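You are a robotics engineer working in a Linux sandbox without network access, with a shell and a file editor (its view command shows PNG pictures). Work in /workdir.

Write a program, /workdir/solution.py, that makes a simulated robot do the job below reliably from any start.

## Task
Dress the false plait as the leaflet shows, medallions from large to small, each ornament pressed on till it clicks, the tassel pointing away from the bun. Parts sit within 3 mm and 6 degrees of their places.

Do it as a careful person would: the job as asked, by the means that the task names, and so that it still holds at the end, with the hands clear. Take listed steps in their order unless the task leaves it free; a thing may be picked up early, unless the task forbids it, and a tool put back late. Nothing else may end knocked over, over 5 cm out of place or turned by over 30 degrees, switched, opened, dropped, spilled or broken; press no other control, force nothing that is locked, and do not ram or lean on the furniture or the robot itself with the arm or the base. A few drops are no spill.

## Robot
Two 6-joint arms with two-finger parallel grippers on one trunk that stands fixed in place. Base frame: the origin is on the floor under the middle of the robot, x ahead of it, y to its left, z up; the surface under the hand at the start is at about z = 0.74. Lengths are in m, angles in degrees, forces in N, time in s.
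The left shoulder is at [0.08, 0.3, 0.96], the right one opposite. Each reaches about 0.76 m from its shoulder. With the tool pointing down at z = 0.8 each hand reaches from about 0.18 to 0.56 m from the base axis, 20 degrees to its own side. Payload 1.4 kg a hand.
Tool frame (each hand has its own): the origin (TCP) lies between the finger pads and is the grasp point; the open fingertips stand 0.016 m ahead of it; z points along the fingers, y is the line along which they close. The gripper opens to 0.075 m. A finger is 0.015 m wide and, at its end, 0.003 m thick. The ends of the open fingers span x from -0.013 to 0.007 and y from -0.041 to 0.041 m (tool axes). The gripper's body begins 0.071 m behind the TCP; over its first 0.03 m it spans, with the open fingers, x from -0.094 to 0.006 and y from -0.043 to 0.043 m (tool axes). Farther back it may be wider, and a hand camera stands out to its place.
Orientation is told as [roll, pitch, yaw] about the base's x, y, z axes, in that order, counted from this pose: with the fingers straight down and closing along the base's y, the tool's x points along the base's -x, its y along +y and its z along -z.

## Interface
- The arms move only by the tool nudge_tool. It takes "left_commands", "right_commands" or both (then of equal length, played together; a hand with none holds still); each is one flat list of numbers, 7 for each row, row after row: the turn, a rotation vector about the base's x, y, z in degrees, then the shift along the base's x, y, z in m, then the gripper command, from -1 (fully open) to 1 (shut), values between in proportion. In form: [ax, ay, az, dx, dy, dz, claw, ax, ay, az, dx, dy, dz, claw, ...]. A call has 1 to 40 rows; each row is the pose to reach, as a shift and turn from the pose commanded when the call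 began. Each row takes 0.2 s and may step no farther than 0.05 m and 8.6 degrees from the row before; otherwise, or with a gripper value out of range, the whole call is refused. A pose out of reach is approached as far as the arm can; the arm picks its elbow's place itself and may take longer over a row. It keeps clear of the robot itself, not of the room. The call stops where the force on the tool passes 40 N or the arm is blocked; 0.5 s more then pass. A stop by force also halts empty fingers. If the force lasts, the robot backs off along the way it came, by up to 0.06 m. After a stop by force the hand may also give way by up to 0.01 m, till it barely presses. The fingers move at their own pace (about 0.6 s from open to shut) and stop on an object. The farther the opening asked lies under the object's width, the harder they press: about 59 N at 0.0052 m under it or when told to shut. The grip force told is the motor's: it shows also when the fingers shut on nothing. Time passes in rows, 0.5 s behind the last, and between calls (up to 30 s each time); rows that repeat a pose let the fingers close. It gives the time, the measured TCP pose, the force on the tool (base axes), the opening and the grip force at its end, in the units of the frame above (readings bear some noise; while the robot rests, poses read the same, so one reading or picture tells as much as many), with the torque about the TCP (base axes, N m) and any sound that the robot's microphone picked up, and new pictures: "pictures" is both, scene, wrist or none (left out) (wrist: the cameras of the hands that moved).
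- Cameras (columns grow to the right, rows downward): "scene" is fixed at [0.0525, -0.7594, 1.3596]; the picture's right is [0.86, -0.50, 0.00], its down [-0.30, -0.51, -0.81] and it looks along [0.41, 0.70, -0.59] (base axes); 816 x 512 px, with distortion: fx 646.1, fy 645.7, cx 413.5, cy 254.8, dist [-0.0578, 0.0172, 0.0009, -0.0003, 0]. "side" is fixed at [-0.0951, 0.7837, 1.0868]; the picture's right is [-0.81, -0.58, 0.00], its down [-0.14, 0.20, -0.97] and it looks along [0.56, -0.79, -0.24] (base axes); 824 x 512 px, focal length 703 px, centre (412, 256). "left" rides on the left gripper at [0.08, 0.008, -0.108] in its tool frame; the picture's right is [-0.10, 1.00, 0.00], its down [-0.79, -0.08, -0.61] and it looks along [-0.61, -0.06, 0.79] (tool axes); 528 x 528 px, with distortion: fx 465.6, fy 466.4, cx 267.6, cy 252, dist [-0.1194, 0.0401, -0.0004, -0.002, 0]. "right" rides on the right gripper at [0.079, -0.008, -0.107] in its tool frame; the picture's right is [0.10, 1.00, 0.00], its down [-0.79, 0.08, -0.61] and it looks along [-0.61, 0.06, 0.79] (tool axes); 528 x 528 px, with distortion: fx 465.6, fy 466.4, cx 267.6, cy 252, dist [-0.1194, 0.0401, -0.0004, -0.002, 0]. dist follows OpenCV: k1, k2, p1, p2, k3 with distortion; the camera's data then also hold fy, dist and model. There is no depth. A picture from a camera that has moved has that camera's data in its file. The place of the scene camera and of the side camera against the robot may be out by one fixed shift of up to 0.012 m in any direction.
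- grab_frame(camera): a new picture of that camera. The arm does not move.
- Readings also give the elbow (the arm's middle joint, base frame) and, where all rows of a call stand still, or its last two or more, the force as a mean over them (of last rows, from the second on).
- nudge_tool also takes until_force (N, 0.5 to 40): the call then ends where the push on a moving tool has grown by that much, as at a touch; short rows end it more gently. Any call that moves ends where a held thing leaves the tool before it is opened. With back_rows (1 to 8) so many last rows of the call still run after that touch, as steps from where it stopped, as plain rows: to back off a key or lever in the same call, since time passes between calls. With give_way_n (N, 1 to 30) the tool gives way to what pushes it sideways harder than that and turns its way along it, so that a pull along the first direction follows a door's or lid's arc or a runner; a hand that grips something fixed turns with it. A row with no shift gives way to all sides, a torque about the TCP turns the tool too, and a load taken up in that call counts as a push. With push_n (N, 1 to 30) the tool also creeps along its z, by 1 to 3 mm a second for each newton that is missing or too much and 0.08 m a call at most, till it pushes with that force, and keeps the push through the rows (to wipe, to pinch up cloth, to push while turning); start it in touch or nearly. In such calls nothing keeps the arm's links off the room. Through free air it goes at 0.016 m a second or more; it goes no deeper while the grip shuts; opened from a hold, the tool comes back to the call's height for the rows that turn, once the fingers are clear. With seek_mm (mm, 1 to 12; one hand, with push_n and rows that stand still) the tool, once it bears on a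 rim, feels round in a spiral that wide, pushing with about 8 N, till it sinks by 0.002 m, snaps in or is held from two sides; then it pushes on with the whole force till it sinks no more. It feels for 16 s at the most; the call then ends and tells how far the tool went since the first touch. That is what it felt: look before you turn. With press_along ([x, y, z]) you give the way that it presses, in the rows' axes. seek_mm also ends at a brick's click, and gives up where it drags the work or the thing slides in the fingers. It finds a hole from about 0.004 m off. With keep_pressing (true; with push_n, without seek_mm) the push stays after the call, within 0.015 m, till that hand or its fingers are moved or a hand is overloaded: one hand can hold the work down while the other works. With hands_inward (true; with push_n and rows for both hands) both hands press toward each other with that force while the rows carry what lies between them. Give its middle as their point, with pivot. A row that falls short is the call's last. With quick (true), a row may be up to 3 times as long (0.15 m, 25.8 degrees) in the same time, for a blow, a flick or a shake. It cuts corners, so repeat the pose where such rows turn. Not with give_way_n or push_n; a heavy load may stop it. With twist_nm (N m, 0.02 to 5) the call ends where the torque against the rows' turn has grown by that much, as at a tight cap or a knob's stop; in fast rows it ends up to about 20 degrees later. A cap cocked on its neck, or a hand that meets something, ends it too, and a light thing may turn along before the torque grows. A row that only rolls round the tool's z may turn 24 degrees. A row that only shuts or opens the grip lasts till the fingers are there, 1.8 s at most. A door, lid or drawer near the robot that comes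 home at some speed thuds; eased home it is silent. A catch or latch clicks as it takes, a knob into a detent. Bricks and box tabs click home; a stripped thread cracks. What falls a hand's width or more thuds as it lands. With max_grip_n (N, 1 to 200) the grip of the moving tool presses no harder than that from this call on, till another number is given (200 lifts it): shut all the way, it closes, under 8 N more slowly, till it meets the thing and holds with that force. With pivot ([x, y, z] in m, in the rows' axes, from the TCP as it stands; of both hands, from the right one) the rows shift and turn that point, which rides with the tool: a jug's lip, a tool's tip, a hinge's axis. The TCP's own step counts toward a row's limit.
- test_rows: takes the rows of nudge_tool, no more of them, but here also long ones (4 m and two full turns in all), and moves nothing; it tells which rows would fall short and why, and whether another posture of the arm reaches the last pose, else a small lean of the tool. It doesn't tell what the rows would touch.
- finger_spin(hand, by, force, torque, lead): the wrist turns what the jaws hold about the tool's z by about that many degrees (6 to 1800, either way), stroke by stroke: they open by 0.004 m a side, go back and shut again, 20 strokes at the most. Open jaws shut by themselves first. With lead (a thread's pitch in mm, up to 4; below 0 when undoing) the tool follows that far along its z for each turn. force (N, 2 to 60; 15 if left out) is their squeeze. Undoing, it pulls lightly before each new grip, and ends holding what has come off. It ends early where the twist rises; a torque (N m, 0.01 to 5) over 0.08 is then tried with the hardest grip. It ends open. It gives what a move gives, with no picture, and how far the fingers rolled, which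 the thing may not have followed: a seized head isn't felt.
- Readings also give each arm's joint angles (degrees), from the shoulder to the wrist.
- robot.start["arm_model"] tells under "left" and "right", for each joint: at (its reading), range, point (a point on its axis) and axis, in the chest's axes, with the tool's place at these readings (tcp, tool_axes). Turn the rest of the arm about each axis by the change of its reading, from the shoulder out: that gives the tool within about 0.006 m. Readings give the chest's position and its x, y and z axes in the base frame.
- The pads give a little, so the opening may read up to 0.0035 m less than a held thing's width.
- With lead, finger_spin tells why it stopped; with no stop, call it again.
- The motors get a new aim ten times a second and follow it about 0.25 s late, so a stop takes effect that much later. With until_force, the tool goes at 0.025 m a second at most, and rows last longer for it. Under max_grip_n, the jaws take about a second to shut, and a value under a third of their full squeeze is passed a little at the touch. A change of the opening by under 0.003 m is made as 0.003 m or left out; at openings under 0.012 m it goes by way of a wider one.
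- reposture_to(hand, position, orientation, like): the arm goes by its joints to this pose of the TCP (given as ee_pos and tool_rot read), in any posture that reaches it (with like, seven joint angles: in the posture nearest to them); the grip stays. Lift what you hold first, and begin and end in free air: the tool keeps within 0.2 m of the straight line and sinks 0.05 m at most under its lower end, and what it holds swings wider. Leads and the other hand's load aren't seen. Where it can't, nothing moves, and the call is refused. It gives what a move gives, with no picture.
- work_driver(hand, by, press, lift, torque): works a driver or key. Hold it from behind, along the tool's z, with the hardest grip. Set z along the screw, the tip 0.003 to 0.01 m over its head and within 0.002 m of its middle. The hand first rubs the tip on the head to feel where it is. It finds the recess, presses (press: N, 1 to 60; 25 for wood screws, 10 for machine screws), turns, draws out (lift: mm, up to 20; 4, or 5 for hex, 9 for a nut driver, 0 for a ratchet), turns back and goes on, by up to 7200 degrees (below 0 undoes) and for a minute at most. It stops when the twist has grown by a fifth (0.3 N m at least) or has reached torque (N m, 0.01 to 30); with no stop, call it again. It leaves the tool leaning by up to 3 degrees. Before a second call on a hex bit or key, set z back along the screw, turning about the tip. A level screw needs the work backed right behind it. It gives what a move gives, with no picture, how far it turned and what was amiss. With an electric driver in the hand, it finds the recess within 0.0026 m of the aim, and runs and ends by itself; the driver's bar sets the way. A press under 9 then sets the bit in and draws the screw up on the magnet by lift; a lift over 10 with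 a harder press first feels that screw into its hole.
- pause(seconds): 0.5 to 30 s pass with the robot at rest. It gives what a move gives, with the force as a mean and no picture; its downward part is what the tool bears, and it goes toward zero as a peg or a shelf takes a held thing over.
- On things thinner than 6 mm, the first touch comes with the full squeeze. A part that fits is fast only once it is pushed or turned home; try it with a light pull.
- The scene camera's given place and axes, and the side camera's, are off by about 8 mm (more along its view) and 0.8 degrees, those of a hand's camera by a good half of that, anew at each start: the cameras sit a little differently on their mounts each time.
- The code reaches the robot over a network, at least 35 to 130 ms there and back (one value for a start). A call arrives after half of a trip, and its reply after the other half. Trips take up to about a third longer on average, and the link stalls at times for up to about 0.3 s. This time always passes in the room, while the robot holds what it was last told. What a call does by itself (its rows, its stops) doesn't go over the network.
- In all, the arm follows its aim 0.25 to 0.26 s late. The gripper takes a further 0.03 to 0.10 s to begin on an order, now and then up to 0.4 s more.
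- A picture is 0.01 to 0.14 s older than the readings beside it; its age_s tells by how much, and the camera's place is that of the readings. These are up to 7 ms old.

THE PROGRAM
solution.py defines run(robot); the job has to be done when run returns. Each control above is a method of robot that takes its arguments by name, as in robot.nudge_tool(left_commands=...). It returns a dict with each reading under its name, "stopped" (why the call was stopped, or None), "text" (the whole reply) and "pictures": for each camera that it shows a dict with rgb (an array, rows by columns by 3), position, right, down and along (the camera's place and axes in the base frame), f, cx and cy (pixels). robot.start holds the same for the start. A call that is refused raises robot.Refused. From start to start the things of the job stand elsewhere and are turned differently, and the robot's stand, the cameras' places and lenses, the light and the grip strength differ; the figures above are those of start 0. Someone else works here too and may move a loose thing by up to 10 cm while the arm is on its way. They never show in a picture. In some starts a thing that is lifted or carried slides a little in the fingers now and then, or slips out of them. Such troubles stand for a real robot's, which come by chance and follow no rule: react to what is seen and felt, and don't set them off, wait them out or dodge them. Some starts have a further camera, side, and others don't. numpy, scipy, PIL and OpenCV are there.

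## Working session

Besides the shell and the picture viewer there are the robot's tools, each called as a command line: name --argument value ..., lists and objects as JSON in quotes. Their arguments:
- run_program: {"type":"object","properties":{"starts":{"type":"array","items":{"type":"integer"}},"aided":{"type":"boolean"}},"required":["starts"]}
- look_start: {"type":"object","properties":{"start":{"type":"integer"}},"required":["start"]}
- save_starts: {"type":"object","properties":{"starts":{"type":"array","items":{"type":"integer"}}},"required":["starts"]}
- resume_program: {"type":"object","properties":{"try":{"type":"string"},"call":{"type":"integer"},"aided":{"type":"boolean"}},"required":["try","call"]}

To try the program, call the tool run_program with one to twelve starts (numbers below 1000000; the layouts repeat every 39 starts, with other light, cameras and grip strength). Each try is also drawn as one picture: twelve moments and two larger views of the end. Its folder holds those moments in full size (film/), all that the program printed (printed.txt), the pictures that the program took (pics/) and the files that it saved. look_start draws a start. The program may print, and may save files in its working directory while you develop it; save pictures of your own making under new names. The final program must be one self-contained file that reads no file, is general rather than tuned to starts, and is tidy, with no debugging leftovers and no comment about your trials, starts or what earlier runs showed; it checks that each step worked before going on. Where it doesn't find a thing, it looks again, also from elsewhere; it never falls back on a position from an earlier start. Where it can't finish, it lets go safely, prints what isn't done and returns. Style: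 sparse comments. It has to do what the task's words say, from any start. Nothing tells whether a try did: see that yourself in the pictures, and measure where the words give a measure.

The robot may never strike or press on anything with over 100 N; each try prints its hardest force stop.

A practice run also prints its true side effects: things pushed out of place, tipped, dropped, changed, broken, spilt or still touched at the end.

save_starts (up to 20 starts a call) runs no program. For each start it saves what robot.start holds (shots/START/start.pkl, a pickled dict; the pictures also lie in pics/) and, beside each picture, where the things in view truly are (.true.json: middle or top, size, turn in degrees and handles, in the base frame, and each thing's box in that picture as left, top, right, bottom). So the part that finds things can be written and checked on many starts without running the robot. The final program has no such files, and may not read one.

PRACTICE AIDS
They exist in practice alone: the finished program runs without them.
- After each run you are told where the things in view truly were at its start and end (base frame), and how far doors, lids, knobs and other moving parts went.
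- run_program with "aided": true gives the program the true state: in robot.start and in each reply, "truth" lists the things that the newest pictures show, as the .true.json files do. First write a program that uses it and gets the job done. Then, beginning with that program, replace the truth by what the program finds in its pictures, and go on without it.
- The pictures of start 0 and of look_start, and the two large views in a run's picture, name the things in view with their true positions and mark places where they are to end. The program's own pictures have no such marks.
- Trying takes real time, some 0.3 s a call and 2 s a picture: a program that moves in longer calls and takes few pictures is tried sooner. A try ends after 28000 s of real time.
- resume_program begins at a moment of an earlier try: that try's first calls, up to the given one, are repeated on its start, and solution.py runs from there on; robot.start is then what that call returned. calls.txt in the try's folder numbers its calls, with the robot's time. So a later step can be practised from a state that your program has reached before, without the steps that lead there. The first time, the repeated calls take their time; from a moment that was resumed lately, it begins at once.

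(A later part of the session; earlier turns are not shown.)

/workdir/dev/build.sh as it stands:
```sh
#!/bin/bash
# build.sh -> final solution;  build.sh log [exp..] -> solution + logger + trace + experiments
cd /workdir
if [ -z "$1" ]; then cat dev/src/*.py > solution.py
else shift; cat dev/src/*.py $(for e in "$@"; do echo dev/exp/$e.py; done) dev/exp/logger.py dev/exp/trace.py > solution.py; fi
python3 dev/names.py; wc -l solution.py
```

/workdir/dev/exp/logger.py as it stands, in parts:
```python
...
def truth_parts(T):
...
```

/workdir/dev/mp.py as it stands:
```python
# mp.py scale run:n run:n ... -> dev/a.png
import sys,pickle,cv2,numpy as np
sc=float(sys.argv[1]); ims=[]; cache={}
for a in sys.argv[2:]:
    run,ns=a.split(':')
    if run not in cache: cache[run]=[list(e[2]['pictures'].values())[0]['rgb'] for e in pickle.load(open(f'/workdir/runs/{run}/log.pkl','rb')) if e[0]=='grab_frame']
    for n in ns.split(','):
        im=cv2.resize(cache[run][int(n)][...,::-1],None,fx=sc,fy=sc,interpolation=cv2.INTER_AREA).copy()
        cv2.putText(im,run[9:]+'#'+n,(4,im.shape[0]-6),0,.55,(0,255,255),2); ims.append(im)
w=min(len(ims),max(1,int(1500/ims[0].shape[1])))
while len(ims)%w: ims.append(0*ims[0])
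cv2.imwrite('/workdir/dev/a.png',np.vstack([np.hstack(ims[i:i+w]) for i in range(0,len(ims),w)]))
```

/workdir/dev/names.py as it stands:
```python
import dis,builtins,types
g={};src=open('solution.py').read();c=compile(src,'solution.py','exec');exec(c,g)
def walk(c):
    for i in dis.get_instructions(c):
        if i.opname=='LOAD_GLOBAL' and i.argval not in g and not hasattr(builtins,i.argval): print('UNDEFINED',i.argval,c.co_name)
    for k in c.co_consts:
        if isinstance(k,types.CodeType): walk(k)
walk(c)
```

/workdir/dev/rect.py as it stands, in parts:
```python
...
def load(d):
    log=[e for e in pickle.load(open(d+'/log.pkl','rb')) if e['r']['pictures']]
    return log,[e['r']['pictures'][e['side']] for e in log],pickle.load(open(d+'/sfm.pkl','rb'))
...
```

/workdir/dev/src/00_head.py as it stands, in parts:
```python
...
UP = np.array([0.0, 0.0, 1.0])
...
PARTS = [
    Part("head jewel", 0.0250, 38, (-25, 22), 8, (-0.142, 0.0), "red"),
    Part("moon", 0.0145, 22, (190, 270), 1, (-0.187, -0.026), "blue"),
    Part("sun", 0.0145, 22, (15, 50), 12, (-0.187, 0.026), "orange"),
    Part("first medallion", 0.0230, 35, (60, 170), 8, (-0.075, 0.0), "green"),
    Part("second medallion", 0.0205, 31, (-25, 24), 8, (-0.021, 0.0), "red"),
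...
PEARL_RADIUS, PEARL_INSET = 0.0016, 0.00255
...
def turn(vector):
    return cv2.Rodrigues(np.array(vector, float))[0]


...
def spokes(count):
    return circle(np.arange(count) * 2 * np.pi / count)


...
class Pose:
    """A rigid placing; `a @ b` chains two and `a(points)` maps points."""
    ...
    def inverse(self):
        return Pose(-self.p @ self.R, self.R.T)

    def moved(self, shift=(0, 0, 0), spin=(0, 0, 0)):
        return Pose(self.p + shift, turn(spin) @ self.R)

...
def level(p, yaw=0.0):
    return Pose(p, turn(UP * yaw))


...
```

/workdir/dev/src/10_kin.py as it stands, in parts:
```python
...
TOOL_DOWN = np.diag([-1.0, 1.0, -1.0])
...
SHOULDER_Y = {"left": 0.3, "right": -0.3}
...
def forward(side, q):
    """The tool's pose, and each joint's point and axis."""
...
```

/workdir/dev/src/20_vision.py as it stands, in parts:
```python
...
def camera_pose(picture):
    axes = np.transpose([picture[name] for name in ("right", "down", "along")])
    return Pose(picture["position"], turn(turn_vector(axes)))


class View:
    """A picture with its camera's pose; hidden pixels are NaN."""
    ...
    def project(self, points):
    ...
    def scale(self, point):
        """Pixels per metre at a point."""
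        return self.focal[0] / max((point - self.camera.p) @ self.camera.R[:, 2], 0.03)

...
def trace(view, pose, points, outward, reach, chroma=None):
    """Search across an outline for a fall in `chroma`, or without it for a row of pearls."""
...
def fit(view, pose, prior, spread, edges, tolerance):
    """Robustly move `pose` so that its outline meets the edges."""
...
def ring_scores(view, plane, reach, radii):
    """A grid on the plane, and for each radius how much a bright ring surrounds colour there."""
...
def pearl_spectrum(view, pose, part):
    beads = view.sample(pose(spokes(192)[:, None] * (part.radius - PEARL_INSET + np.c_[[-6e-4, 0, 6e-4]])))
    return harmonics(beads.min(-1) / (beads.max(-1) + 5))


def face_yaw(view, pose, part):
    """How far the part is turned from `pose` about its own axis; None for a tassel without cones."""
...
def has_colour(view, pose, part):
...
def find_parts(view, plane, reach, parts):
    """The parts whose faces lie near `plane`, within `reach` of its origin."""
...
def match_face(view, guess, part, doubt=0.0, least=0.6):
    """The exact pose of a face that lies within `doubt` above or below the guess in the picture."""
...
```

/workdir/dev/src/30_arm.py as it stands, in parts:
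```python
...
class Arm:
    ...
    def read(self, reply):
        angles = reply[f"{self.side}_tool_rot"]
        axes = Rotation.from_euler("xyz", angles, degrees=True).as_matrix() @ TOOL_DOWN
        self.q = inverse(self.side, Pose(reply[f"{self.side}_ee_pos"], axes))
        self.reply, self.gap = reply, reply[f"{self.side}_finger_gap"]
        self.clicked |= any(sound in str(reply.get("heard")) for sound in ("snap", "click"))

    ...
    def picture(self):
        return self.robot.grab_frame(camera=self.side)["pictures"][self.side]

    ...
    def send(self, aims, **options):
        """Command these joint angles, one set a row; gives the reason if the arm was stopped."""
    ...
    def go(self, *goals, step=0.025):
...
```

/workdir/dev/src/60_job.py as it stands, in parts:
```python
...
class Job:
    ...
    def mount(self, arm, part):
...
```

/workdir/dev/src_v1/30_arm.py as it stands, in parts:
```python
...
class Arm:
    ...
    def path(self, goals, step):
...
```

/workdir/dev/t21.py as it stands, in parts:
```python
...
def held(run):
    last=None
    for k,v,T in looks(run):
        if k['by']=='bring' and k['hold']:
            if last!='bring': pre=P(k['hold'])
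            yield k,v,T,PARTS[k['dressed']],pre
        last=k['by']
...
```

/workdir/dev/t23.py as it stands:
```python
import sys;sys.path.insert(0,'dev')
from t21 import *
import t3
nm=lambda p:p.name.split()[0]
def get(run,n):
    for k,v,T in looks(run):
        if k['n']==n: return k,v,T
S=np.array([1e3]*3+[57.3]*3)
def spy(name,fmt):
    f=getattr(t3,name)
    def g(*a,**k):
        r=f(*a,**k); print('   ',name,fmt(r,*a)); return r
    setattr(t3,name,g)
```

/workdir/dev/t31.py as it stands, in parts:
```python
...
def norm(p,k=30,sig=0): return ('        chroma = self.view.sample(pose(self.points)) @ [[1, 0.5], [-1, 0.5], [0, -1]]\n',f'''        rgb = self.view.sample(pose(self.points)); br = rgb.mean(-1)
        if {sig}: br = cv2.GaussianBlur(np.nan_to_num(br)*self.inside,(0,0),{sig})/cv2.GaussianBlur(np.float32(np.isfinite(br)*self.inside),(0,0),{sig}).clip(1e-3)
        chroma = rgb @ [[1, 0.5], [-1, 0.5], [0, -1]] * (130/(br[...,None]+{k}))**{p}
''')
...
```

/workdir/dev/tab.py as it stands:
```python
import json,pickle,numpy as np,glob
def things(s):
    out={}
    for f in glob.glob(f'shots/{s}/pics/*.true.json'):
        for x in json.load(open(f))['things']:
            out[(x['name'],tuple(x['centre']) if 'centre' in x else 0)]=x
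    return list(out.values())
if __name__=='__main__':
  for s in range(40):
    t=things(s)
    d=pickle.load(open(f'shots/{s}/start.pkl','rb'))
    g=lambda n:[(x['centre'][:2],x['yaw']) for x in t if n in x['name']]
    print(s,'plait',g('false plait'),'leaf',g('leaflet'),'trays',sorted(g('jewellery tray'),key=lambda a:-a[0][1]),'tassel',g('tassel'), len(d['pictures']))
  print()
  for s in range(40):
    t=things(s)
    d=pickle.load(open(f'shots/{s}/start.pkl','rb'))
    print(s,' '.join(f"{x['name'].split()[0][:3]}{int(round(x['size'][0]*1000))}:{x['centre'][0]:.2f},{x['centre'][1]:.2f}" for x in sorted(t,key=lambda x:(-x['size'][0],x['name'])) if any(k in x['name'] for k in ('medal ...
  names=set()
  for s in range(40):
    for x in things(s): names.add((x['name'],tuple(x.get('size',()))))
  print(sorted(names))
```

View /workdir/dev/a.png

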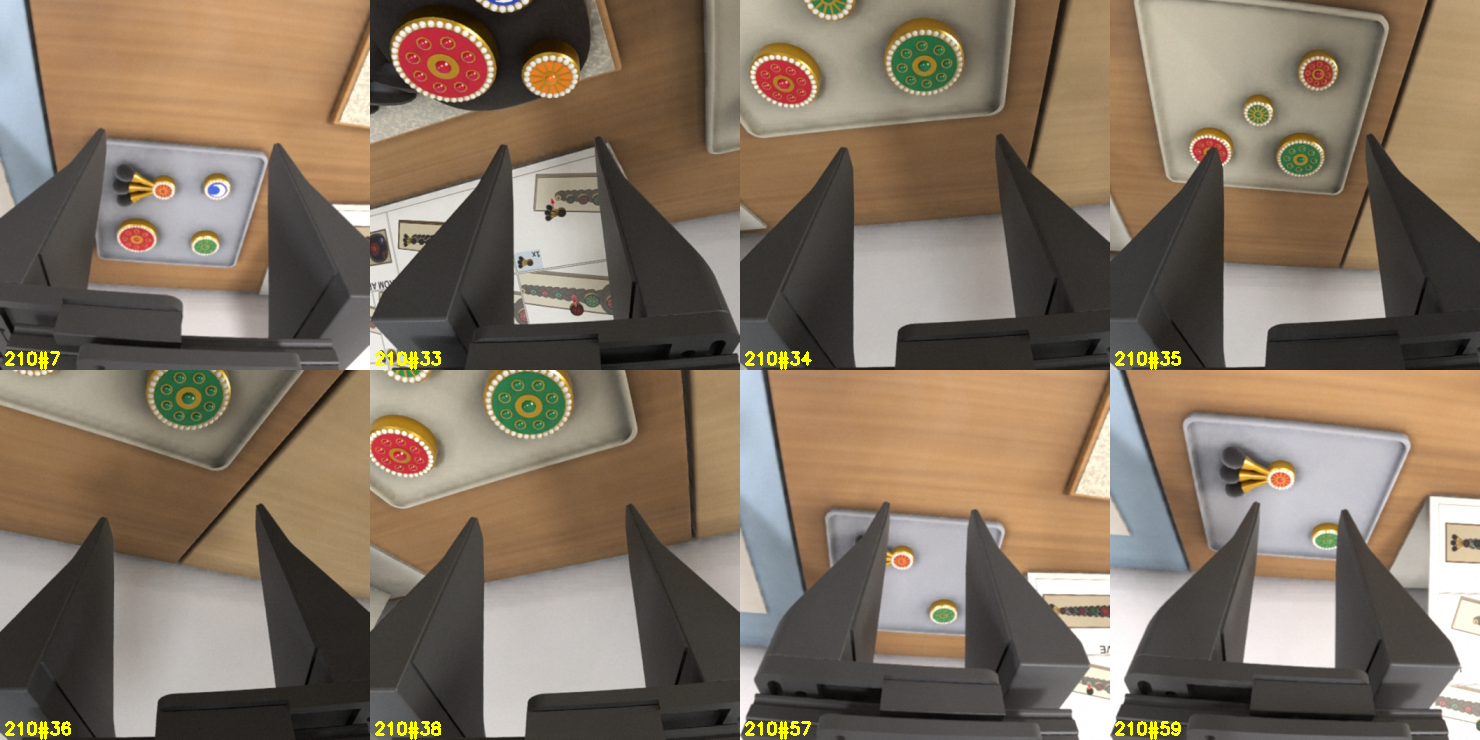

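```bash
cd /workdir; sed -n '55,60p' runs/023_start210/out.txt | cut -c1-170; cat dev/t21.py | head -30; cat dev/t3.py | head -12
cat > dev/t43.py <<'E'
import sys;sys.path.insert(0,'dev')
from t23 import *
run=sys.argv[1]
for a in sys.argv[2:]:
    n,i=map(int,a.split(':')); k,v,T=get(run,n); p=PARTS[i]
    print('look',n,k['by'],nm(p),'true',T[p].p,'map',k['map'].get(nm(p),{}).get('p'),'px',v.project(T[p].p).round(),'range %.3f'%np.linalg.norm(T[p].p-v.camera.p))
    pl=level([*T[p].p[:2],.756]); g=None
    grid,sc=ring_scores(v,pl,.03,np.array([p.radius-PEARL_INSET])); i,j=np.unravel_index(sc[0].argmax(),sc[0].shape); g=level(grid[i,j])
    print('  ring',sc.max().round(2),'colour',has_colour(v,g,p))
    ring,ways,pose=p.radius-PEARL_INSET,spokes(48),g
    for reach, tolerance in ((0.002, 3.0), (0.0015, 2.0), (0.001, 1.5), (0.0008, 1.2)):
        e=trace(v,pose,ways*ring,ways,reach*v.scale(pose.p)); s=fit(v,pose,g,[.02]*3+[.1,.1,.001],[e],tolerance)
        if s is None: break
        pose=s.pose
    if s is None: print('  nofit'); continue
    sp=np.abs(pearl_spectrum(v,pose,p))[16:48]; o=np.argsort(-sp)[:3]
    print('  fit',s.support,pose.p,'pearls',16+o,(sp[o]*100).round(2),'want',p.pearls,(sp[p.pearls-16]*100).round(2))
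    m=match_face(v,pose@level([0,0,0],face_yaw(v,pose,p) or 0),p,least=0); print('  face',m and (round(m.support,2),m.pose.p))
E
python3 dev/t43.py 023_start210 7:5 57:5 58:5 59:5 27:3 34:3 35:3 36:3 37:3 38:3 39:3
```

```text
true moon [-0.2 -0.5  0.2  0.   0.   0. ] 0
#26#27  see sun 0.98 jump new res [-0.2  0.1  0.3] off [ 0.  -0.  -0.2 -5.6  0.2 -0.3] [-23.   5.   1.] 
  see first 0.93 jump new res [-0.1 -0.   0.1] off [ 0.  -0.  -0.2 -5.6  0.2 -0.3] [-23.   5.   1.] 
  see second 0.96 jump new res [-0.  0.  0.] off [ 0.  -0.  -0.2 -5.6  0.2 -0.3] [-23.   5.   1.] 
  see fourth 0.96 jump new res [-0.  -0.   0.1] off [ 0.  -0.  -0.2 -5.6  0.2 -0.3] [-23.   5.   1.] 
  see fifth 0.79 jump new res [-1.4  0.1  1.5] off [ 0.  -0.  -0.2 -5.6  0.2 -0.3] [-23.   5.   1.] 
# held part: error of sighting and of pre-grasp estimate, relative to the plait, in ray coordinates
import sys;sys.path.insert(0,'dev')
from t3 import *
exec(open('dev/exp/logger.py').read().split('_run = run')[0])
P=lambda d: Pose(d['p'],d['R'])
def looks(run):
    log=pickle.load(open(f'runs/{run}/log.pkl','rb')); T={}
    for i,e in enumerate(log):
        if e[0]=='note' and e[1]=='look':
            r=log[i-1][2]; T.update(truth_parts(r['truth']) if 'truth' in r else {}); k=e[2]
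            v=View(r['pictures'][k['side']],P(k['tool'])@P(k['mount']))
            for h in finger_hulls(k['gap']): v.hide(P(k['tool'])(h))
            yield k,v,dict(T)
def held(run):
    last=None
    for k,v,T in looks(run):
        if k['by']=='bring' and k['hold']:
            if last!='bring': pre=P(k['hold'])
            yield k,v,T,PARTS[k['dressed']],pre
        last=k['by']
if __name__=='__main__':
  out=[]
  for run in sys.argv[1:]:
    for k,v,T,part,pre in held(run):
        tool=P(k['tool']); v0=View.__new__(View); v0.__dict__=dict(v.__dict__); v0.rgb=v.rgb.copy()
        s=match_face(v,tool@P(k['hold']),part,.008)
        if s is None: print(run,k['n'],'none'); continue
        for x,y,top,radius in bulk(part) if 'bulk' in globals() else [(0,0,.003,part.radius)]:
            rim=spokes(24)*(radius+.001); v.hide(s.pose(np.vstack([rim+[x,y,top],rim+[x,y,-FACE_HEIGHT]])))
        pl=find_plait(v,P(k['map']['plait']),PARTS[:k['dressed']])
import sys,pickle,time,glob;sys.path.insert(0,'dev')
from tab import things
for f in sorted(glob.glob('dev/src/[012]*.py')): exec(compile(open(f).read(),f,'exec'))
np.set_printoptions(precision=2,suppress=True,linewidth=200)
def truth_parts(T):
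    out={}
    for x in T:
        n=x['name']
        if 'centre' not in x: continue
        c=np.array(x['centre'],float)
        if 'tassel' in n: p=TASSEL; c-=.021*circle(np.radians(x['yaw']))
        elif 'moon' in n: p=MOON
look 7 views third true [ 0.68 -0.36  0.76] map None px [289. 355.] range 0.418
  ring 0.61 colour True
  fit 48 [ 0.68 -0.36  0.75] pearls [25 27 26] [0.45 0.42 0.27] want 27 0.42
  face (np.float64(0.86), array([ 0.68, -0.36,  0.75]))
look 57 views third true [ 0.68 -0.36  0.76] map None px [286. 356.] range 0.420
  ring 0.55 colour True
  fit 48 [ 0.68 -0.36  0.75] pearls [25 27 26] [0.44 0.42 0.29] want 27 0.42
  face (np.float64(0.85), array([ 0.68, -0.36,  0.74]))
look 58 views third true [ 0.68 -0.36  0.76] map None px [-350.  370.] range 0.821
  ring 0.0 colour False
  nofit
look 59 views third true [ 0.68 -0.36  0.76] map None px [306. 248.] range 0.363
  ring 0.44 colour True
  fit 31 [ 0.67 -0.36  0.75] pearls [27 28 25] [0.71 0.64 0.64] want 27 0.71
  face (np.float64(0.83), array([ 0.68, -0.36,  0.75]))
look 27 views first true [0.58 0.36 0.76] map None px [330. 255.] range 0.357
  ring 0.44 colour True
  fit 34 [0.59 0.37 0.76] pearls [35 33 37] [1.73 1.13 0.74] want 35 1.73
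  face (np.float64(0.93), array([0.59, 0.37, 0.75]))
look 34 pick first true [0.58 0.36 0.76] map [0.59 0.37 0.75] px [261. 182.] range 0.189
  ring 0.36 colour True
  fit 39 [0.56 0.37 0.73] pearls [35 36 33] [4.43 4.37 2.85] want 35 4.43
  face (np.float64(0.98), array([0.56, 0.36, 0.73]))
look 35 views first true [0.58 0.36 0.76] map [0.59 0.37 0.75] px [261. 174.] range 0.309
  ring 0.31 colour True
  fit 26 [0.62 0.37 0.76] pearls [32 31 33] [1.61 1.08 1.  ] want 35 0.51
  face (np.float64(0.96), array([0.61, 0.37, 0.78]))
look 36 pick first true [0.58 0.36 0.76] map [0.61 0.37 0.78] px [257.  29.] range 0.185
  ring 0.54 colour True
  fit 33 [0.59 0.37 0.75] pearls [36 37 35] [7.01 2.81 2.02] want 35 2.02
  face (np.float64(0.97), array([0.59, 0.37, 0.75]))
look 37 views first true [0.58 0.36 0.76] map [0.61 0.37 0.78] px [253. 175.] range 0.285
  ring 0.33 colour True
  fit 45 [0.6  0.37 0.77] pearls [35 33 34] [2.81 1.27 0.67] want 35 2.81
  face (np.float64(0.96), array([0.6 , 0.37, 0.77]))
look 38 pick first true [0.58 0.36 0.76] map [0.61 0.37 0.77] px [213.  73.] range 0.179
  ring 0.51 colour True
  fit 37 [0.58 0.37 0.75] pearls [35 36 34] [6.71 3.04 1.04] want 35 6.71
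  face (np.float64(0.97), array([0.58, 0.37, 0.75]))
look 39 views first true [0.58 0.36 0.76] map [0.61 0.37 0.77] px [257. 179.] range 0.288
  ring 0.44 colour True
  fit 44 [0.59 0.37 0.76] pearls [35 33 34] [2.89 1.01 0.71] want 35 2.89
  face (np.float64(0.96), array([0.59, 0.37, 0.76]))
```

```bash
cd /workdir; cat > dev/t44.py <<'E'
import sys;sys.path.insert(0,'dev')
from t23 import *
run=sys.argv[1]; a,b=map(int,sys.argv[2:4]); side=sys.argv[4]
log=[e for e in pickle.load(open(f'runs/{run}/log.pkl','rb')) if e[0]!='note']
for i in range(a,b):
    n,kw,r=log[i]
    if isinstance(r,str): print(i,n,r); continue
    pic=r.get('pictures',{}).get(side)
    T=truth_parts(r['truth']) if 'truth' in r else {}
    print(i,n[:5],len(kw.get(side+'_commands',[]))//7,r.get('time_s'),r.get(side+'_joint angles'),r.get(side+'_ft_force'),pic and (pic.get('age_s'),np.round(pic['position'],3),np.round(pic['along'],3)),[T[p].p.round(3).tolist() for p in T if p is PARTS[int(sys.argv[5])]])
E
python3 dev/t44.py 023_start210 140 160 left 3
```

```text
140 nudge 3 246.0 [19.5, 42.4, 0.0, 90.4, 32.0, 89.7, 3.1] [0.2, 0.3, -0.3] None [[0.584, 0.361, 0.756]]
141 nudge 11 248.8 [19.6, 38.1, 0.0, 85.9, 41.0, 89.7, 3.1] [0.4, 0.2, 0.4] None [[0.584, 0.361, 0.756]]
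142 grab_ 0 None None None (0.032, array([0.37, 0.19, 0.92]), array([ 0.74, -0.29, -0.61])) [[0.584, 0.361, 0.756]]
143 nudge 19 254.0 [-6.1, 71.7, 0.0, 28.9, 74.6, 88.4, -6.8] [10.6, 1.2, 0.3] None [[0.584, 0.361, 0.756]]
144 grab_ 0 None None None (0.037, array([0.47, 0.36, 0.92]), array([ 0.68, -0.08, -0.73])) [[0.584, 0.361, 0.756]]
145 nudge 13 257.8 [-6.0, 47.6, 0.0, 51.6, 78.2, 90.6, 5.7] [-10.8, -1.3, -3.2] None [[0.584, 0.361, 0.756]]
146 grab_ 0 None None None (0.025, array([0.41, 0.33, 1.02]), array([ 0.64,  0.08, -0.76])) [[0.584, 0.361, 0.756]]
147 nudge 14 262.4 [-5.2, 68.1, 0.0, 29.6, 68.0, 97.9, 22.9] [5.3, 0.3, -0.2] None [[0.584, 0.361, 0.756]]
148 grab_ 0 None None None (0.032, array([0.5 , 0.31, 0.92]), array([ 0.72,  0.36, -0.59])) [[0.584, 0.361, 0.756]]
149 nudge 15 266.6 [-8.6, 40.0, 0.0, 71.7, 59.3, 87.5, -7.8] [-4.9, -1.3, -3.3] None [[0.584, 0.361, 0.756]]
150 grab_ 0 None None None (0.025, array([0.39, 0.37, 0.98]), array([ 0.73, -0.07, -0.68])) [[0.584, 0.361, 0.756]]
151 nudge 13 272.0 [-7.9, 68.5, 0.0, 32.6, 65.3, 81.0, -22.1] [9.5, 2.1, 0.1] None [[0.584, 0.361, 0.756]]
152 grab_ 0 None None None (0.026, array([0.49, 0.4 , 0.91]), array([ 0.75, -0.3 , -0.59])) [[0.584, 0.361, 0.756]]
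153 nudge 13 275.7 [-8.4, 39.2, 0.0, 73.6, 58.5, 87.2, -7.8] [-2.8, -1.7, -2.0] None [[0.584, 0.361, 0.756]]
154 grab_ 0 None None None (0.015, array([0.39, 0.37, 0.97]), array([ 0.73, -0.07, -0.68])) [[0.584, 0.361, 0.756]]
155 nudge 19 281.9 [-1.7, 53.1, 0.0, 62.5, 46.8, 109.8, 38.6] [-4.2, -0.2, -1.5] None [[0.584, 0.361, 0.756]]
156 grab_ 0 None None None (0.04, array([0.49, 0.27, 0.89]), array([ 0.66,  0.6 , -0.45])) [[0.584, 0.361, 0.756]]
157 nudge 8 284.4 [-3.0, 58.8, 0.0, 60.9, 43.1, 109.7, 37.3] [-3.7, -0.3, -0.9] None [[0.584, 0.361, 0.756]]
158 grab_ 0 None None None (0.017, array([0.5 , 0.28, 0.85]), array([ 0.66,  0.6 , -0.45])) [[0.584, 0.361, 0.756]]
159 nudge 6 286.4 [-3.0, 60.6, 0.0, 61.6, 40.4, 109.6, 37.3] [2.8, -0.1, -1.3] None [[0.584, 0.361, 0.756]]
```

```bash
cd /workdir; cat > dev/t45.py <<'E'
import sys;sys.path.insert(0,'dev')
from t23 import *
def rp(r,side): return Pose(r[side+'_ee_pos'],Rotation.from_euler('xyz',r[side+'_tool_rot'],degrees=True).as_matrix()@TOOL_DOWN)
def chain_(run):
    log=[e for e in pickle.load(open(f'runs/{run}/log.pkl','rb')) if e[0]!='note']
    cmd={s:rp(log[0][2],s) for s in SHOULDER_Y}; mount={}
    for i,(n,kw,r) in enumerate(log):
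        if isinstance(r,str): continue
        if n=='reposture_to': s=kw['hand']; cmd[s]=Pose(kw['position'],Rotation.from_euler('xyz',kw['orientation'],degrees=True).as_matrix()@TOOL_DOWN)
        if n=='grab_frame' and kw['camera'] in SHOULDER_Y:
            s=kw['camera']; c=camera_pose(r['pictures'][s]); mount.setdefault(s,cmd[s].inverse()@c); yield i,'pic',s,None,c@mount[s].inverse(),r
        if n=='nudge_tool':
            s='left' if 'left_commands' in kw else 'right'; rows=np.reshape(kw[s+'_commands'],(-1,7))
            ps=[cmd[s].moved(x[3:6],np.radians(x[:3])) for x in rows]; cmd[s]=rp(r,s) if r['stopped'] else ps[-1]
            yield i,'move',s,ps,rp(r,s),r
if __name__=='__main__':
    run=sys.argv[1]; a,b=map(int,sys.argv[2:4])
    for i,kind,s,ps,got,r in chain_(run):
        if a<=i<b:
            if ps and len(sys.argv)>4:
                for p in ps: print('     row',np.degrees(inverse(s,p)).round(1))
            print(i,kind,s,ps and np.degrees(inverse(s,ps[-1])).round(1),np.degrees(inverse(s,got)).round(1),ps and ((got-ps[-1])*S).round(1),r.get('time_s'))
E
python3 dev/t45.py 023_start210 141 147 v;python3 dev/t45.py 023_start210 147 158; python3 - <<'E'
import pickle
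log=[e for e in pickle.load(open(f'/workdir/runs/023_start210/log.pkl','rb')) if e[0]!='note']
print(log[143][2]['text'][:1500]); print(log[144][2]['text'][:600])
E
```

```text
     row [-19.5  42.4   0.4 -58.1  -0.4   3.1]
     row [-19.5  39.9  -1.1 -55.4  -0.4   3.1]
     row [-19.5  39.2  -1.7 -54.1  -0.4   3.1]
     row [-19.5  38.5  -2.3 -52.9  -0.4   3.1]
     row [-19.5  37.9  -2.9 -51.6  -0.4   3.1]
     row [-19.5  37.2  -3.6 -50.3  -0.4   3.1]
     row [-19.5  36.6  -4.3 -49.   -0.4   3.1]
     row [-19.5  36.1  -5.  -47.7  -0.4   3.1]
     row [-19.5  36.1  -5.  -47.7  -0.4   3.1]
     row [-19.5  36.1  -5.  -47.7  -0.4   3.1]
     row [-19.5  37.7  -3.9 -49.   -0.4   3.1]
141 move left [-19.5  37.7  -3.9 -49.   -0.4   3.1] [-19.6  38.1  -4.1 -49.   -0.3   3.1] [ 0.1 -0.3 -2.   0.1  0.2 -0.1] 248.8
142 pic left None [-19.6  38.1  -4.2 -48.9  -0.3   3.1] None None
     row [-19.6  38.1  -4.2 -48.9  -0.3   3.1]
     row [-19.6  38.1  -4.2 -48.9  -0.3   3.1]
     row [-19.6  38.1  -4.2 -48.9  -0.3   3.1]
     row [-16.2  40.3  -6.3 -46.4  -1.7   0.8]
     row [-13.4  41.2  -7.8 -45.1  -2.   -0.4]
     row [-10.6  42.4  -9.7 -43.5  -2.3  -1.5]
     row [ -7.8  43.9 -12.1 -41.8  -2.5  -2.7]
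     row [ -5.1  45.7 -15.  -39.8  -2.7  -3.8]
     row [ -2.5  47.8 -18.5 -37.5  -2.8  -4.8]
     row [  0.1  50.2 -22.7 -35.   -2.9  -5.8]
     row [  2.5  53.1 -27.7 -32.   -2.9  -6.7]
     row [  4.9  56.5 -33.8 -28.5  -2.9  -7.6]
     row [  7.3  60.6 -41.5 -24.2  -2.4  -8.4]
     row [  6.   70.3 -60.1 -15.2  -1.9  -6.4]
     row [  5.6  70.8 -60.1 -18.3  -1.5  -5.8]
     row [  5.6  70.8 -60.1 -18.3  -1.5  -5.8]
     row [  5.6  70.8 -60.1 -18.3  -1.5  -5.8]
     row [  5.6  70.8 -60.1 -18.3  -1.5  -5.8]
     row [  6.2  69.1 -59.1 -17.   -1.7  -6.8]
143 move left [  6.2  69.1 -59.1 -17.   -1.7  -6.8] [  6.2  71.8 -61.3 -15.4  -1.6  -6.8] [ -4.7  -0.5 -13.1  -0.1   2.1  -0. ] 254.0
144 pic left None [  6.1  71.5 -61.1 -15.4  -1.6  -6.8] None None
     row [  6.1  71.5 -61.1 -15.4  -1.6  -6.8]
     row [  6.1  67.8 -58.2 -16.3  -1.6  -6.8]
     row [  6.1  67.8 -58.2 -16.3  -1.6  -6.8]
     row [  5.8  63.9 -54.5 -13.6   0.1  -3.3]
     row [  5.5  59.  -49.1 -15.4   0.6  -0.7]
     row [  5.4  54.9 -45.2 -13.1   1.    1.8]
     row [  5.4  51.2 -42.3 -11.8   1.5   4.3]
     row [  5.3  47.9 -40.2 -10.1   1.9   6.8]
     row [  5.3  47.9 -40.2 -10.1   1.9   6.8]
     row [  5.3  47.9 -40.2 -10.1   1.9   6.8]
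     row [  5.3  47.9 -40.2 -10.1   1.9   6.8]
     row [  5.3  47.9 -40.2 -10.1   1.9   6.8]
     row [  5.9  49.6 -41.  -11.4   0.8   5.8]
145 move left [  5.9  49.6 -41.  -11.4   0.8   5.8] [  6.   47.7 -38.5 -11.7   0.6   5.7] [-6.8 -0.7  4.1 -0.2  0.3  0. ] 257.8
146 pic left None [  6.   47.6 -38.3 -11.9   0.6   5.7] None None
147 move left [  5.1  66.9 -59.1 -21.4   8.3  22.9] [  5.2  68.1 -60.3 -22.    7.9  22.9] [ 5.2  0.3 -4.6 -0.3 -0.8  0. ] 262.4
148 pic left None [  5.2  67.8 -59.7 -22.2   8.   22.9] None None
149 move left [  8.6  39.4 -19.6 -31.1  -2.6  -7.9] [  8.5  40.  -18.2 -30.7  -2.5  -7.8] [ -9.   -1.4 -10.6  -0.2   2.4   0.1] 266.6
150 pic left None [  8.6  40.  -18.3 -30.7  -2.5  -7.8] None None
151 move left [  7.9  67.4 -58.  -24.7  -9.1 -21.9] [  7.9  68.4 -57.1 -24.9  -9.  -22.1] [ -4.8   0.1 -12.8  -0.1   1.6  -0.2] 272.0
152 pic left None [  7.9  68.4 -57.  -24.8  -9.  -22.1] None None
153 move left [  8.5  39.9 -19.8 -31.2  -2.5  -7.9] [  8.4  39.1 -16.4 -31.6  -2.7  -7.8] [-13.6  -3.4  -9.3  -0.6   2.2  -0. ] 275.7
154 pic left None [  8.4  39.1 -16.4 -31.5  -2.7  -7.9] None None
155 move left [  1.7  53.5 -28.5 -42.6  20.   38.5] [  1.6  53.1 -27.4 -43.3  19.9  38.6] [-1.8 -1.3 -1.3 -0.2 -0.  -0. ] 281.9
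156 pic left None [  1.7  52.9 -27.2 -43.3  19.9  38.5] None None
157 move left [  3.   58.5 -28.9 -47.3  19.5  37.3] [  3.   58.8 -29.1 -46.9  19.7  37.2] [-1.6  0.6 -1.9  0.2  0.6 -0. ] 284.4
time_s: 254.0
left_ee_pos: [0.5564, 0.3542, 0.8137]
left_tool_rot: [-1.0, -5.0, -0.7]
left_ft_force: [10.6, 1.2, 0.3]
left_moment: [-0.02, 0.08, -0.02]
left_finger_gap: 0.0626
left_grip_force: 0.0
left_joint angles: [-6.1, 71.7, 0.0, 28.9, 74.6, 88.4, -6.8]
left_elbow: [0.3289, 0.3289, 1.0431]
right_ee_pos: [0.3072, -0.3769, 0.9515]
right_tool_rot: [2.0, -5.8, 4.0]
right_ft_force: [0.1, -0.3, 0.1]
right_moment: [0.0, 0.03, -0.01]
right_finger_gap: 0.0357
right_grip_force: 0.1
right_joint angles: [-16.4, 2.1, 0.0, 108.2, 65.0, 86.1, -20.3]
right_elbow: [0.089, -0.308, 1.2241]
left joints allow a turn about the tool's z of: [110.0, -130.0]
chest position: [0.0, 0.0, 0.9601]
chest axes: [[1.0, 0.0, 0.0], [0.0, 1.0, 0.0], [0.0, 0.0, 1.0]]
taken
```

```bash
cd /workdir; python3 - <<'E'
import sys;sys.path.insert(0,'dev')
from t45 import *
M={i:[np.round(inverse(s,p),4).tolist() for p in ps] for i,k,s,ps,g,r in chain_('023_start210') if i in (143,145,147,149)}
open('dev/exp/e11.py','w').write('''
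_M=%r
def run(robot):
    job = Job(robot); arm = job.arms[0]; arm.opening = .062
    q0 = np.array(_M[143][0]); p0 = forward('left', q0)[0]
    arm.go(p0.moved(.06 * UP), p0)
    for i in _M:
        arm.send([np.array(q) for q in _M[i]]); print('move', i, np.degrees(arm.q - arm.aim).round(1))
        for k in range(8):
            p = arm.picture(); q = inverse('left', camera_pose(p) @ arm.given_mount.inverse())
            print(' ', p['age_s'], np.degrees(q - arm.aim).round(1))
            if k in (4, 6): r = robot.pause(seconds=1); print('  t', r['time_s'])
'''%M)
E
dev/build.sh log e11
```

```text
1411 solution.py
```

run_program --starts '[210]' --aided true

```text
start 210: the program ran to its end; ended at 35 s after 47 calls; force stops 0; side effects: none; picture: runs/024_start210/film.png
truly, at the start (base frame, m): false plait middle [0.443, -0.042, 0.759], turned -92.0 degrees; large head jewel middle [0.671, -0.45, 0.75], turned -91.0 degrees; sun ornament middle [0.496, 0.275, 0.75], turned -91.0 degrees; moon ornament middle [0.585, -0.364, 0.75], turned -91.0 degrees; large medallion middle [0.584, 0.361, 0.75], turned -91.0 degrees; large medallion middle [0.584, 0.276, 0.75], turned -91.0 degrees; medium medallion middle [0.677, -0.365, 0.75], turned -91.0 degrees; small medallion middle [0.498, 0.365, 0.75], turned -91.0 degrees; small medallion middle [0.539, 0.319, 0.75], turned -91.0 degrees; plait tassel middle [0.592, -0.442, 0.754], turned -91.0 degrees; folded uniform t-shirt middle [0.29, 0.605, 0.771], turned -89.0 degrees; drinking spout middle [0.268, -0.63, 0.755], turned 90.0 degrees; school bottle middle [0.418, -0.68, 0.813], turned -90.0 degrees; screw lid middle [0.323, -0.695, 0.761], turned 90.0 degrees; dust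 cap middle [0.218, -0.705, 0.764], turned 90.0 degrees; jewellery tray middle [0.632, -0.409, 0.745], turned -91.0 degrees
truly, at the end (base frame, m): false plait middle [0.443, -0.042, 0.759], turned -92.0 degrees; large head jewel middle [0.671, -0.45, 0.75], turned -91.0 degrees; sun ornament middle [0.496, 0.275, 0.75], turned -91.0 degrees; moon ornament middle [0.585, -0.364, 0.75], turned -91.0 degrees; large medallion middle [0.584, 0.361, 0.75], turned -91.0 degrees; large medallion middle [0.584, 0.276, 0.75], turned -91.0 degrees; medium medallion middle [0.677, -0.365, 0.75], turned -91.0 degrees; small medallion middle [0.498, 0.365, 0.75], turned -91.0 degrees; small medallion middle [0.539, 0.319, 0.75], turned -91.0 degrees; plait tassel middle [0.592, -0.442, 0.754], turned -91.0 degrees; jewellery tray middle [0.542, 0.319, 0.745], turned -91.0 degrees; drinking spout middle [0.268, -0.63, 0.755], turned 90.0 degrees; school bottle middle [0.418, -0.68, 0.813], turned -90.0 degrees; folded uniform t-shirt middle [0.29, 0.605, 0.771], turned -89.0 degrees; screw lid middle [0.323, -0.695, 0.761], turned 90.0 degrees; dust cap middle [0.218, -0.705, 0.764], turned 90.0 degrees
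```

```bash
cd /workdir; cat > dev/t46.py <<'E'
import sys;sys.path.insert(0,'dev')
from t45 import *
k,_,T=get('023_start210',34); mount=P(k['mount']); off=k['offsets']; shift=k['tool']['p']-forward('left',k['q']+off)[0].p
for i,kind,s,ps,got,r in chain_(sys.argv[1]):
    if s!='left': continue
    q=inverse(s,got)
    if ps: aim=inverse(s,ps[-1]); print('move',i,np.degrees(aim).round(),np.degrees(q-aim).round(1),r['time_s']); continue
    if i<4: continue
    v=View(r['pictures'][s],forward(s,q+off)[0].moved(shift)@mount); x=None
    for z in (0,.02,-.02):
        x=x or find_parts(v,level(T[PARTS[3]].p+z*UP),.07,[PARTS[3]]).get(PARTS[3])
    print('  ',r['pictures'][s]['age_s'],np.degrees(q-aim).round(1),x and ((x.pose.p-T[PARTS[3]].p)*1e3).round())
E
python3 dev/t46.py 024_start210; grep " t " runs/024_start210/out.txt
```

```text
move 3 [-20.  38.  -4. -49.  -0.   3.] [-0.2  0.1  0.6 -0.1 -0.   0.3] 5.9
move 4 [  6.  69. -59. -17.  -2.  -7.] [-0.2  2.5 -1.6  0.5  0.1  0.4] 10.3
   0.033 [-0.2  2.2 -1.2  0.3  0.1  0.3] [-25.   4. -27.]
   0.027 [-0.2  2.3 -1.3  0.4  0.1  0.3] [-23.   4. -25.]
   0.03 [-0.2  2.3 -1.3  0.4  0.1  0.3] [-20.   4. -24.]
   0.024 [-0.2  2.3 -1.2  0.3  0.1  0.3] [-18.   5. -22.]
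   0.017 [-0.2  2.3 -1.2  0.3  0.1  0.3] [-15.   5. -20.]
   0.019 [-0.2  2.3 -0.8  0.4  0.1  0.3] [12.  8.  1.]
   0.036 [-0.2  2.3 -0.8  0.4  0.1  0.3] [12.  8.  1.]
   0.028 [-0.2  2.2 -0.7  0.4  0.1  0.3] [12.  8.  1.]
move 15 [  6.  50. -41. -11.   1.   6.] [-0.2 -0.4  1.3  0.4 -0.   0.3] 17.0
   0.02 [-0.1 -0.5  1.5  0.3 -0.   0.3] [ 5.  7. -2.]
   0.037 [-0.1 -0.5  1.5  0.3 -0.   0.3] [ 5.  7. -2.]
   0.03 [-0.1 -0.4  1.4  0.4 -0.   0.3] [ 5.  7. -2.]
   0.033 [-0.1 -0.4  1.4  0.3 -0.   0.3] [ 5.  7. -2.]
   0.027 [-0.1 -0.4  1.4  0.3 -0.   0.3] [ 5.  7. -2.]
   0.043 [-0.1 -0.4  1.4  0.3 -0.   0.3] [ 5.  7. -1.]
   0.026 [-0.1 -0.5  1.4  0.3 -0.   0.3] [ 5.  7. -2.]
   0.038 [-0.1 -0.4  1.4  0.3 -0.   0.3] [ 5.  7. -2.]
move 26 [  5.  67. -59. -21.   8.  23.] [-0.2  1.9 -3.2  0.4  0.   0.3] 24.0
   0.03 [-0.2  1.2 -1.9 -0.3  0.   0.2] None
   0.023 [-0.2  1.1 -1.7 -0.4  0.   0.2] None
   0.017 [-0.2  1.1 -1.8 -0.4  0.   0.2] None
   0.043 [-0.2  1.1 -1.8 -0.4  0.   0.2] None
   0.014 [-0.2  1.1 -1.7 -0.4  0.   0.2] None
   0.039 [-0.2  0.8 -0.8 -0.7  0.   0.2] [12.  9.  2.]
   0.043 [-0.2  0.8 -0.8 -0.7  0.   0.2] [12.  9.  2.]
   0.045 [-0.2  0.9 -1.  -0.6  0.   0.2] [12.  9.  2.]
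move 37 [  9.  39. -20. -31.  -3.  -8.] [ 0.1 -0.2  2.  -0.2  0.2 -0.2] 31.3
   0.014 [ 0.1 -0.2  2.2 -0.2  0.2 -0.3] [39. 12. 33.]
   0.021 [ 0.1 -0.2  2.2 -0.2  0.2 -0.3] [38. 11. 32.]
   0.037 [ 0.1 -0.2  2.2 -0.2  0.2 -0.3] [37. 11. 30.]
   0.021 [ 0.1 -0.2  2.2 -0.2  0.2 -0.3] [34. 11. 28.]
   0.014 [ 0.2 -0.2  2.1 -0.2  0.2 -0.3] [31. 10. 25.]
   0.027 [ 0.2 -0.3  1.7 -0.2  0.2 -0.3] [ 3.  6. -1.]
   0.02 [ 0.2 -0.3  1.7 -0.2  0.2 -0.3] [ 3.  6. -1.]
   0.046 [ 0.1 -0.2  1.6 -0.2  0.2 -0.3] [ 3.  6. -1.]
  t 12.1
  t 13.8
  t 18.9
  t 20.6
  t 25.9
  t 27.7
  t 33.1
  t 34.8
```

```bash
cd /workdir
cat > dev/t47.py <<'E'
import sys,re;sys.path.insert(0,'dev')
from t45 import *
rows=[]
for d in sorted(glob.glob('runs/02[13]_*')):
    run=d[5:]; txt=open(d+'/out.txt').read(); J={}
    for m in re.finditer(r'#(\d+)(?:  held[^\n]*\n)?  see (\w+) \S+ jump \[([^\]]*)\]([^\n]*)',txt):
        J[int(m[1])]=(m[2],np.array(m[3].split(),float))
    n=-1; last={}
    for i,kind,s,ps,got,r in chain_(run):
        if kind=='move': last[s]=(np.array([inverse(s,p) for p in ps]),inverse(s,got),r); continue
        n+=1
        if n in J and n>9 and s in last:
            Q,g,rr=last[s]; q=inverse(s,got); ax=turn(UP*q[0])[:,1]; v=np.degrees(np.diff(Q,axis=0))/.2
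            f=np.array(rr[s+'_ft_force'])@turn(UP*q[0])
            rows.append((run,n,J[n][0],J[n][1][3:]@ax,np.degrees(Q[:,2].min())+76.2,np.degrees(Q[-1,2])+76.2,v[np.abs(v[:,2]).argmax(),2],np.degrees(Q[-1,2]-Q[0,2]),np.degrees(g-Q[-1])[2],np.degrees(q-g)[2],f[0],f[2]))
pickle.dump(rows,open('dev/t47.pkl','wb'))
A=np.array([r[3:] for r in rows]); print(len(A),np.percentile(np.abs(A[:,0]),[50,90,99]))
print('run n thing | tilt minbend endbend vmax travel over drift fx fz')
for k in np.argsort(-np.abs(A[:,0]))[:32]: print(*rows[k][:3],A[k].round(1))
for lo,hi in ((0,20),(20,30),(30,40),(40,60),(60,200)):
    m=(A[:,1]>=lo)&(A[:,1]<hi); print('minbend',lo,hi,m.sum(),np.percentile(np.abs(A[m,0]),[50,90,100]))
for lo,hi in ((0,10),(10,20),(20,30),(30,40),(40,60),(60,200)):
    m=(abs(A[:,3])>=lo)&(abs(A[:,3])<hi); print('v',lo,hi,m.sum(),np.percentile(A[m,0]*np.sign(A[m,3]),[0,10,50,90,100]))
E
python3 dev/t47.py
```

```text
Traceback (most recent call last):
  File "/workdir/dev/t47.py", line 15, in <module>
    rows.append((run,n,J[n][0],J[n][1][3:]@ax,np.degrees(Q[:,2].min())+76.2,np.degrees(Q[-1,2])+76.2,v[np.abs(v[:,2]).argmax(),2],np.degrees(Q[-1,2]-Q[0,2]),np.degrees(g-Q[-1])[2],np.degrees(q-g)[2],f[0],f[2]))
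                                                                                                       ~~~~~~~~~~~~~~~~~~~~~^^
ValueError: attempt to get argmax of an empty sequence
```

```bash
cd /workdir; python3 - <<'E'
s=open('dev/t47.py').read()
s=s.replace("if kind=='move': last[s]=(np.array([inverse(s,p) for p in ps]),inverse(s,got),r); continue","if kind=='move':\n            Q=np.array([inverse(s,p) for p in ps])\n            if s in last and len(last[s][0])==40: Q=np.vstack([last[s][0],Q])\n            last[s]=(Q,inverse(s,got),r); continue")
open('dev/t47.py','w').write(s)
E
python3 dev/t47.py
```

```text
1146 [0.15 0.57 1.19]
run n thing | tilt minbend endbend vmax travel over drift fx fz
023_start210 35 first [ -3.4  15.1  35.2  27.4  20.    2.5   0.2 -10.9  -3.2]
023_start210 37 first [-2.2 16.5 56.6 52.3 40.1  1.4 -0.1 -5.  -3.3]
023_start199 65 plait [-2.2 43.8 44.9  5.4 -0.3 -0.2  0.1  4.1 -0.2]
023_start196 28 sun [ -2.   31.1  32.2 -17.3  -8.1  -0.8   0.1   6.4   0.5]
021_start5035 23 plait [-1.6 47.6 48.7  5.4 -0.2  0.1 -0.2 -3.  -0.1]
023_start196 27 sun [ -1.6  39.   40.1 -49.3 -57.3   0.4  -0.2  -2.3  -0.5]
021_start4027 68 plait [-1.3 34.  35.1  5.4 -0.2 -0.1  0.2  2.9  0.2]
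021_start12091 22 sun [ -1.3  36.9  38.  -51.6 -59.8  -0.9   0.3   3.8  -0.2]
021_start5035 21 plait [ -1.3  51.2  52.2 -36.9 -31.5   0.9  -0.   -6.2  -1.3]
021_start7051 45 plait [-1.2 78.3 79.3  5.4 -0.3  0.   0.2  1.3 -0.2]
021_start2011 74 tassel [ -1.2  99.  100.1   5.3  -3.3  -0.1  -0.   -0.1  -0.1]
021_start7051 53 third [ -1.2  56.5  57.6 -33.7 -40.5   0.7   0.2   0.3  -0.6]
023_start210 39 first [-1.2 19.2 56.4 68.3 37.2  3.4  0.  -3.  -2. ]
023_start223 10 plait [ -1.2  38.8  39.9 -41.9 -22.5   1.2  -0.   -4.5  -0.8]
023_start196 73 fifth [-1.2 76.4 92.4  8.1 16.   0.1 -0.1 -0.  -0.9]
023_start196 50 third [ -1.2  42.3  43.4 -49.8 -54.6   1.    0.3  -0.2   0.6]
021_start7051 65 fifth [-1.2 36.5 64.4 52.1 27.8 -0.1 -0.1 -2.2 -0.1]
023_start196 58 fourth [ -1.1 108.5 109.6 -12.1  -7.6   0.5  -0.    0.3   1. ]
023_start196 20 moon [-1.1 92.2 95.1  9.   2.9 -0.1 -0.1 -1.5  0. ]
023_start199 14 moon [ 1.1 36.  62.  53.9 26.1  0.2  0.  -2.7 -1. ]
021_start11083 15 moon [ 1.1 96.8 97.8  5.3 -0.3 -0.3  0.  -0.3  0.5]
021_start7051 34 sun [ -1.   52.2  53.3 -25.4 -25.1   0.1   0.2  -0.7  -0.1]
023_start199 30 sun [ -1.   40.2  41.2 -16.4 -15.8   0.2  -0.3   0.1   0.8]
021_start1003 10 plait [ -1.   35.4  36.5 -47.8 -26.5   1.2  -0.5  -4.6  -1.7]
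021_start4027 15 moon [ 1.  80.3 81.4 -5.9 -0.2  0.3 -0.1 -0.7 -0.9]
021_start5035 22 plait [  1.   47.5  49.1 -12.4  -4.   -0.2  -0.1  -0.1  -0.1]
021_start11083 22 sun [ -1.   76.5 105.7  20.2  29.2   0.1   0.2  -0.3  -0.8]
021_start7051 66 fifth [-1.  62.2 63.3  5.4 -1.   0.  -0.2 -0.6  0.5]
023_start196 74 fifth [-0.9 92.4 93.   5.4  0.6 -0.1 -0.1  0.6  0.8]
021_start8059 28 first [ -0.9  93.2  94.3 -10.6  -6.   -0.3   0.2  -0.8   0. ]
023_start199 10 plait [-0.9 17.  44.7 80.7 17.1  0.9 -0.  -1.6 -1. ]
021_start7051 54 third [-0.9 56.3 57.4  5.4 -1.   0.   0.1  1.1 -0.1]
minbend 0 20 21 [0.08 1.18 3.44]
minbend 20 30 48 [0.13 0.44 0.88]
minbend 30 40 109 [0.13 0.71 2.  ]
minbend 40 60 315 [0.16 0.61 2.19]
minbend 60 200 653 [0.16 0.54 1.24]
v 0 10 577 [-2.19 -0.33 -0.02  0.27  1.05]
v 10 20 263 [-0.95 -0.37  0.    0.4   2.  ]
v 20 30 113 [-3.44 -0.34  0.02  0.44  1.02]
v 30 40 83 [-0.84 -0.42  0.05  0.49  1.29]
v 40 60 82 [-2.23 -0.45  0.04  0.77  1.63]
v 60 200 28 [-1.18 -0.68 -0.12  0.49  0.82]
```

```bash
cd /workdir; python3 dev/mp.py 0.7 023_start210:61,73,75,77; python3 dev/t43.py 023_start210 61:5 73:5 75:5 77:5; cat dev/t40.py | head -40
```

```text
look 61 views third true [ 0.68 -0.36  0.76] map None px [274. 416.] range 0.489
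  ring 0.45 colour True
  fit 48 [ 0.68 -0.36  0.75] pearls [25 27 26] [0.26 0.19 0.16] want 27 0.19
  face (np.float64(0.85), array([ 0.69, -0.36,  0.74]))
look 73 views third true [ 0.68 -0.36  0.76] map None px [292. 386.] range 0.363
  ring 0.61 colour True
  fit 42 [ 0.68 -0.36  0.75] pearls [25 27 26] [0.69 0.65 0.35] want 27 0.65
  face (np.float64(0.87), array([ 0.68, -0.36,  0.75]))
look 75 views third true [ 0.68 -0.36  0.76] map None px [308. 265.] range 0.307
  ring 0.4 colour True
  fit 27 [ 0.67 -0.36  0.76] pearls [28 25 26] [1.15 0.99 0.96] want 27 0.65
  face (np.float64(0.87), array([ 0.68, -0.36,  0.75]))
look 77 views third true [ 0.68 -0.36  0.76] map None px [278. 449.] range 0.439
  ring 0.16 colour False
  nofit
import sys;sys.path.insert(0,'dev')
from t23 import *
C=[]
for run,n,pi,rgb,vv,c,raw,k in pickle.load(open('dev/t39.pkl','rb')):
    v=View.__new__(View); v.__dict__=dict(vv); v.camera=P(vv['camera']); v.rgb=rgb.astype(np.float32)
    C.append((run,n,PARTS[pi],v,c,raw,k))
def sheet(I,w=12,sz=124,marks={}):
    ims=[]
    for i in I:
        run,n,part,v,c,raw,k=C[i]; px=v.project(c); h=v.scale(c)*.045; s=sz/2/h
        im=cv2.warpAffine(np.nan_to_num(v.rgb).astype(np.uint8)[...,::-1],np.float32([[s,0,sz/2-s*px[0]],[0,s,sz/2-s*px[1]]]),(sz,sz))
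        for p in marks.get(i,[]): cv2.circle(im,tuple(((v.project(p)-px)*s+sz/2).round().astype(int)),1,(255,0,0),-1)
        cv2.putText(im,f'{i}:{raw["tilt"]}',(2,12),0,.42,(0,255,255),1); ims.append(im)
    while len(ims)%w: ims.append(0*ims[0])
    cv2.imwrite('dev/a.png',np.vstack([np.hstack(ims[i:i+w]) for i in range(0,len(ims),w)]))
if __name__=='__main__':
    seen={}; I=[]
    for i,c in enumerate(C):
        key=(c[0],c[2].name,c[5]['tilt']); seen[key]=seen.get(key,0)+1
        if seen[key] in ((1,3,5) if c[5]['tilt']>60 else (1,)): I.append(i)
    sheet(I)
```

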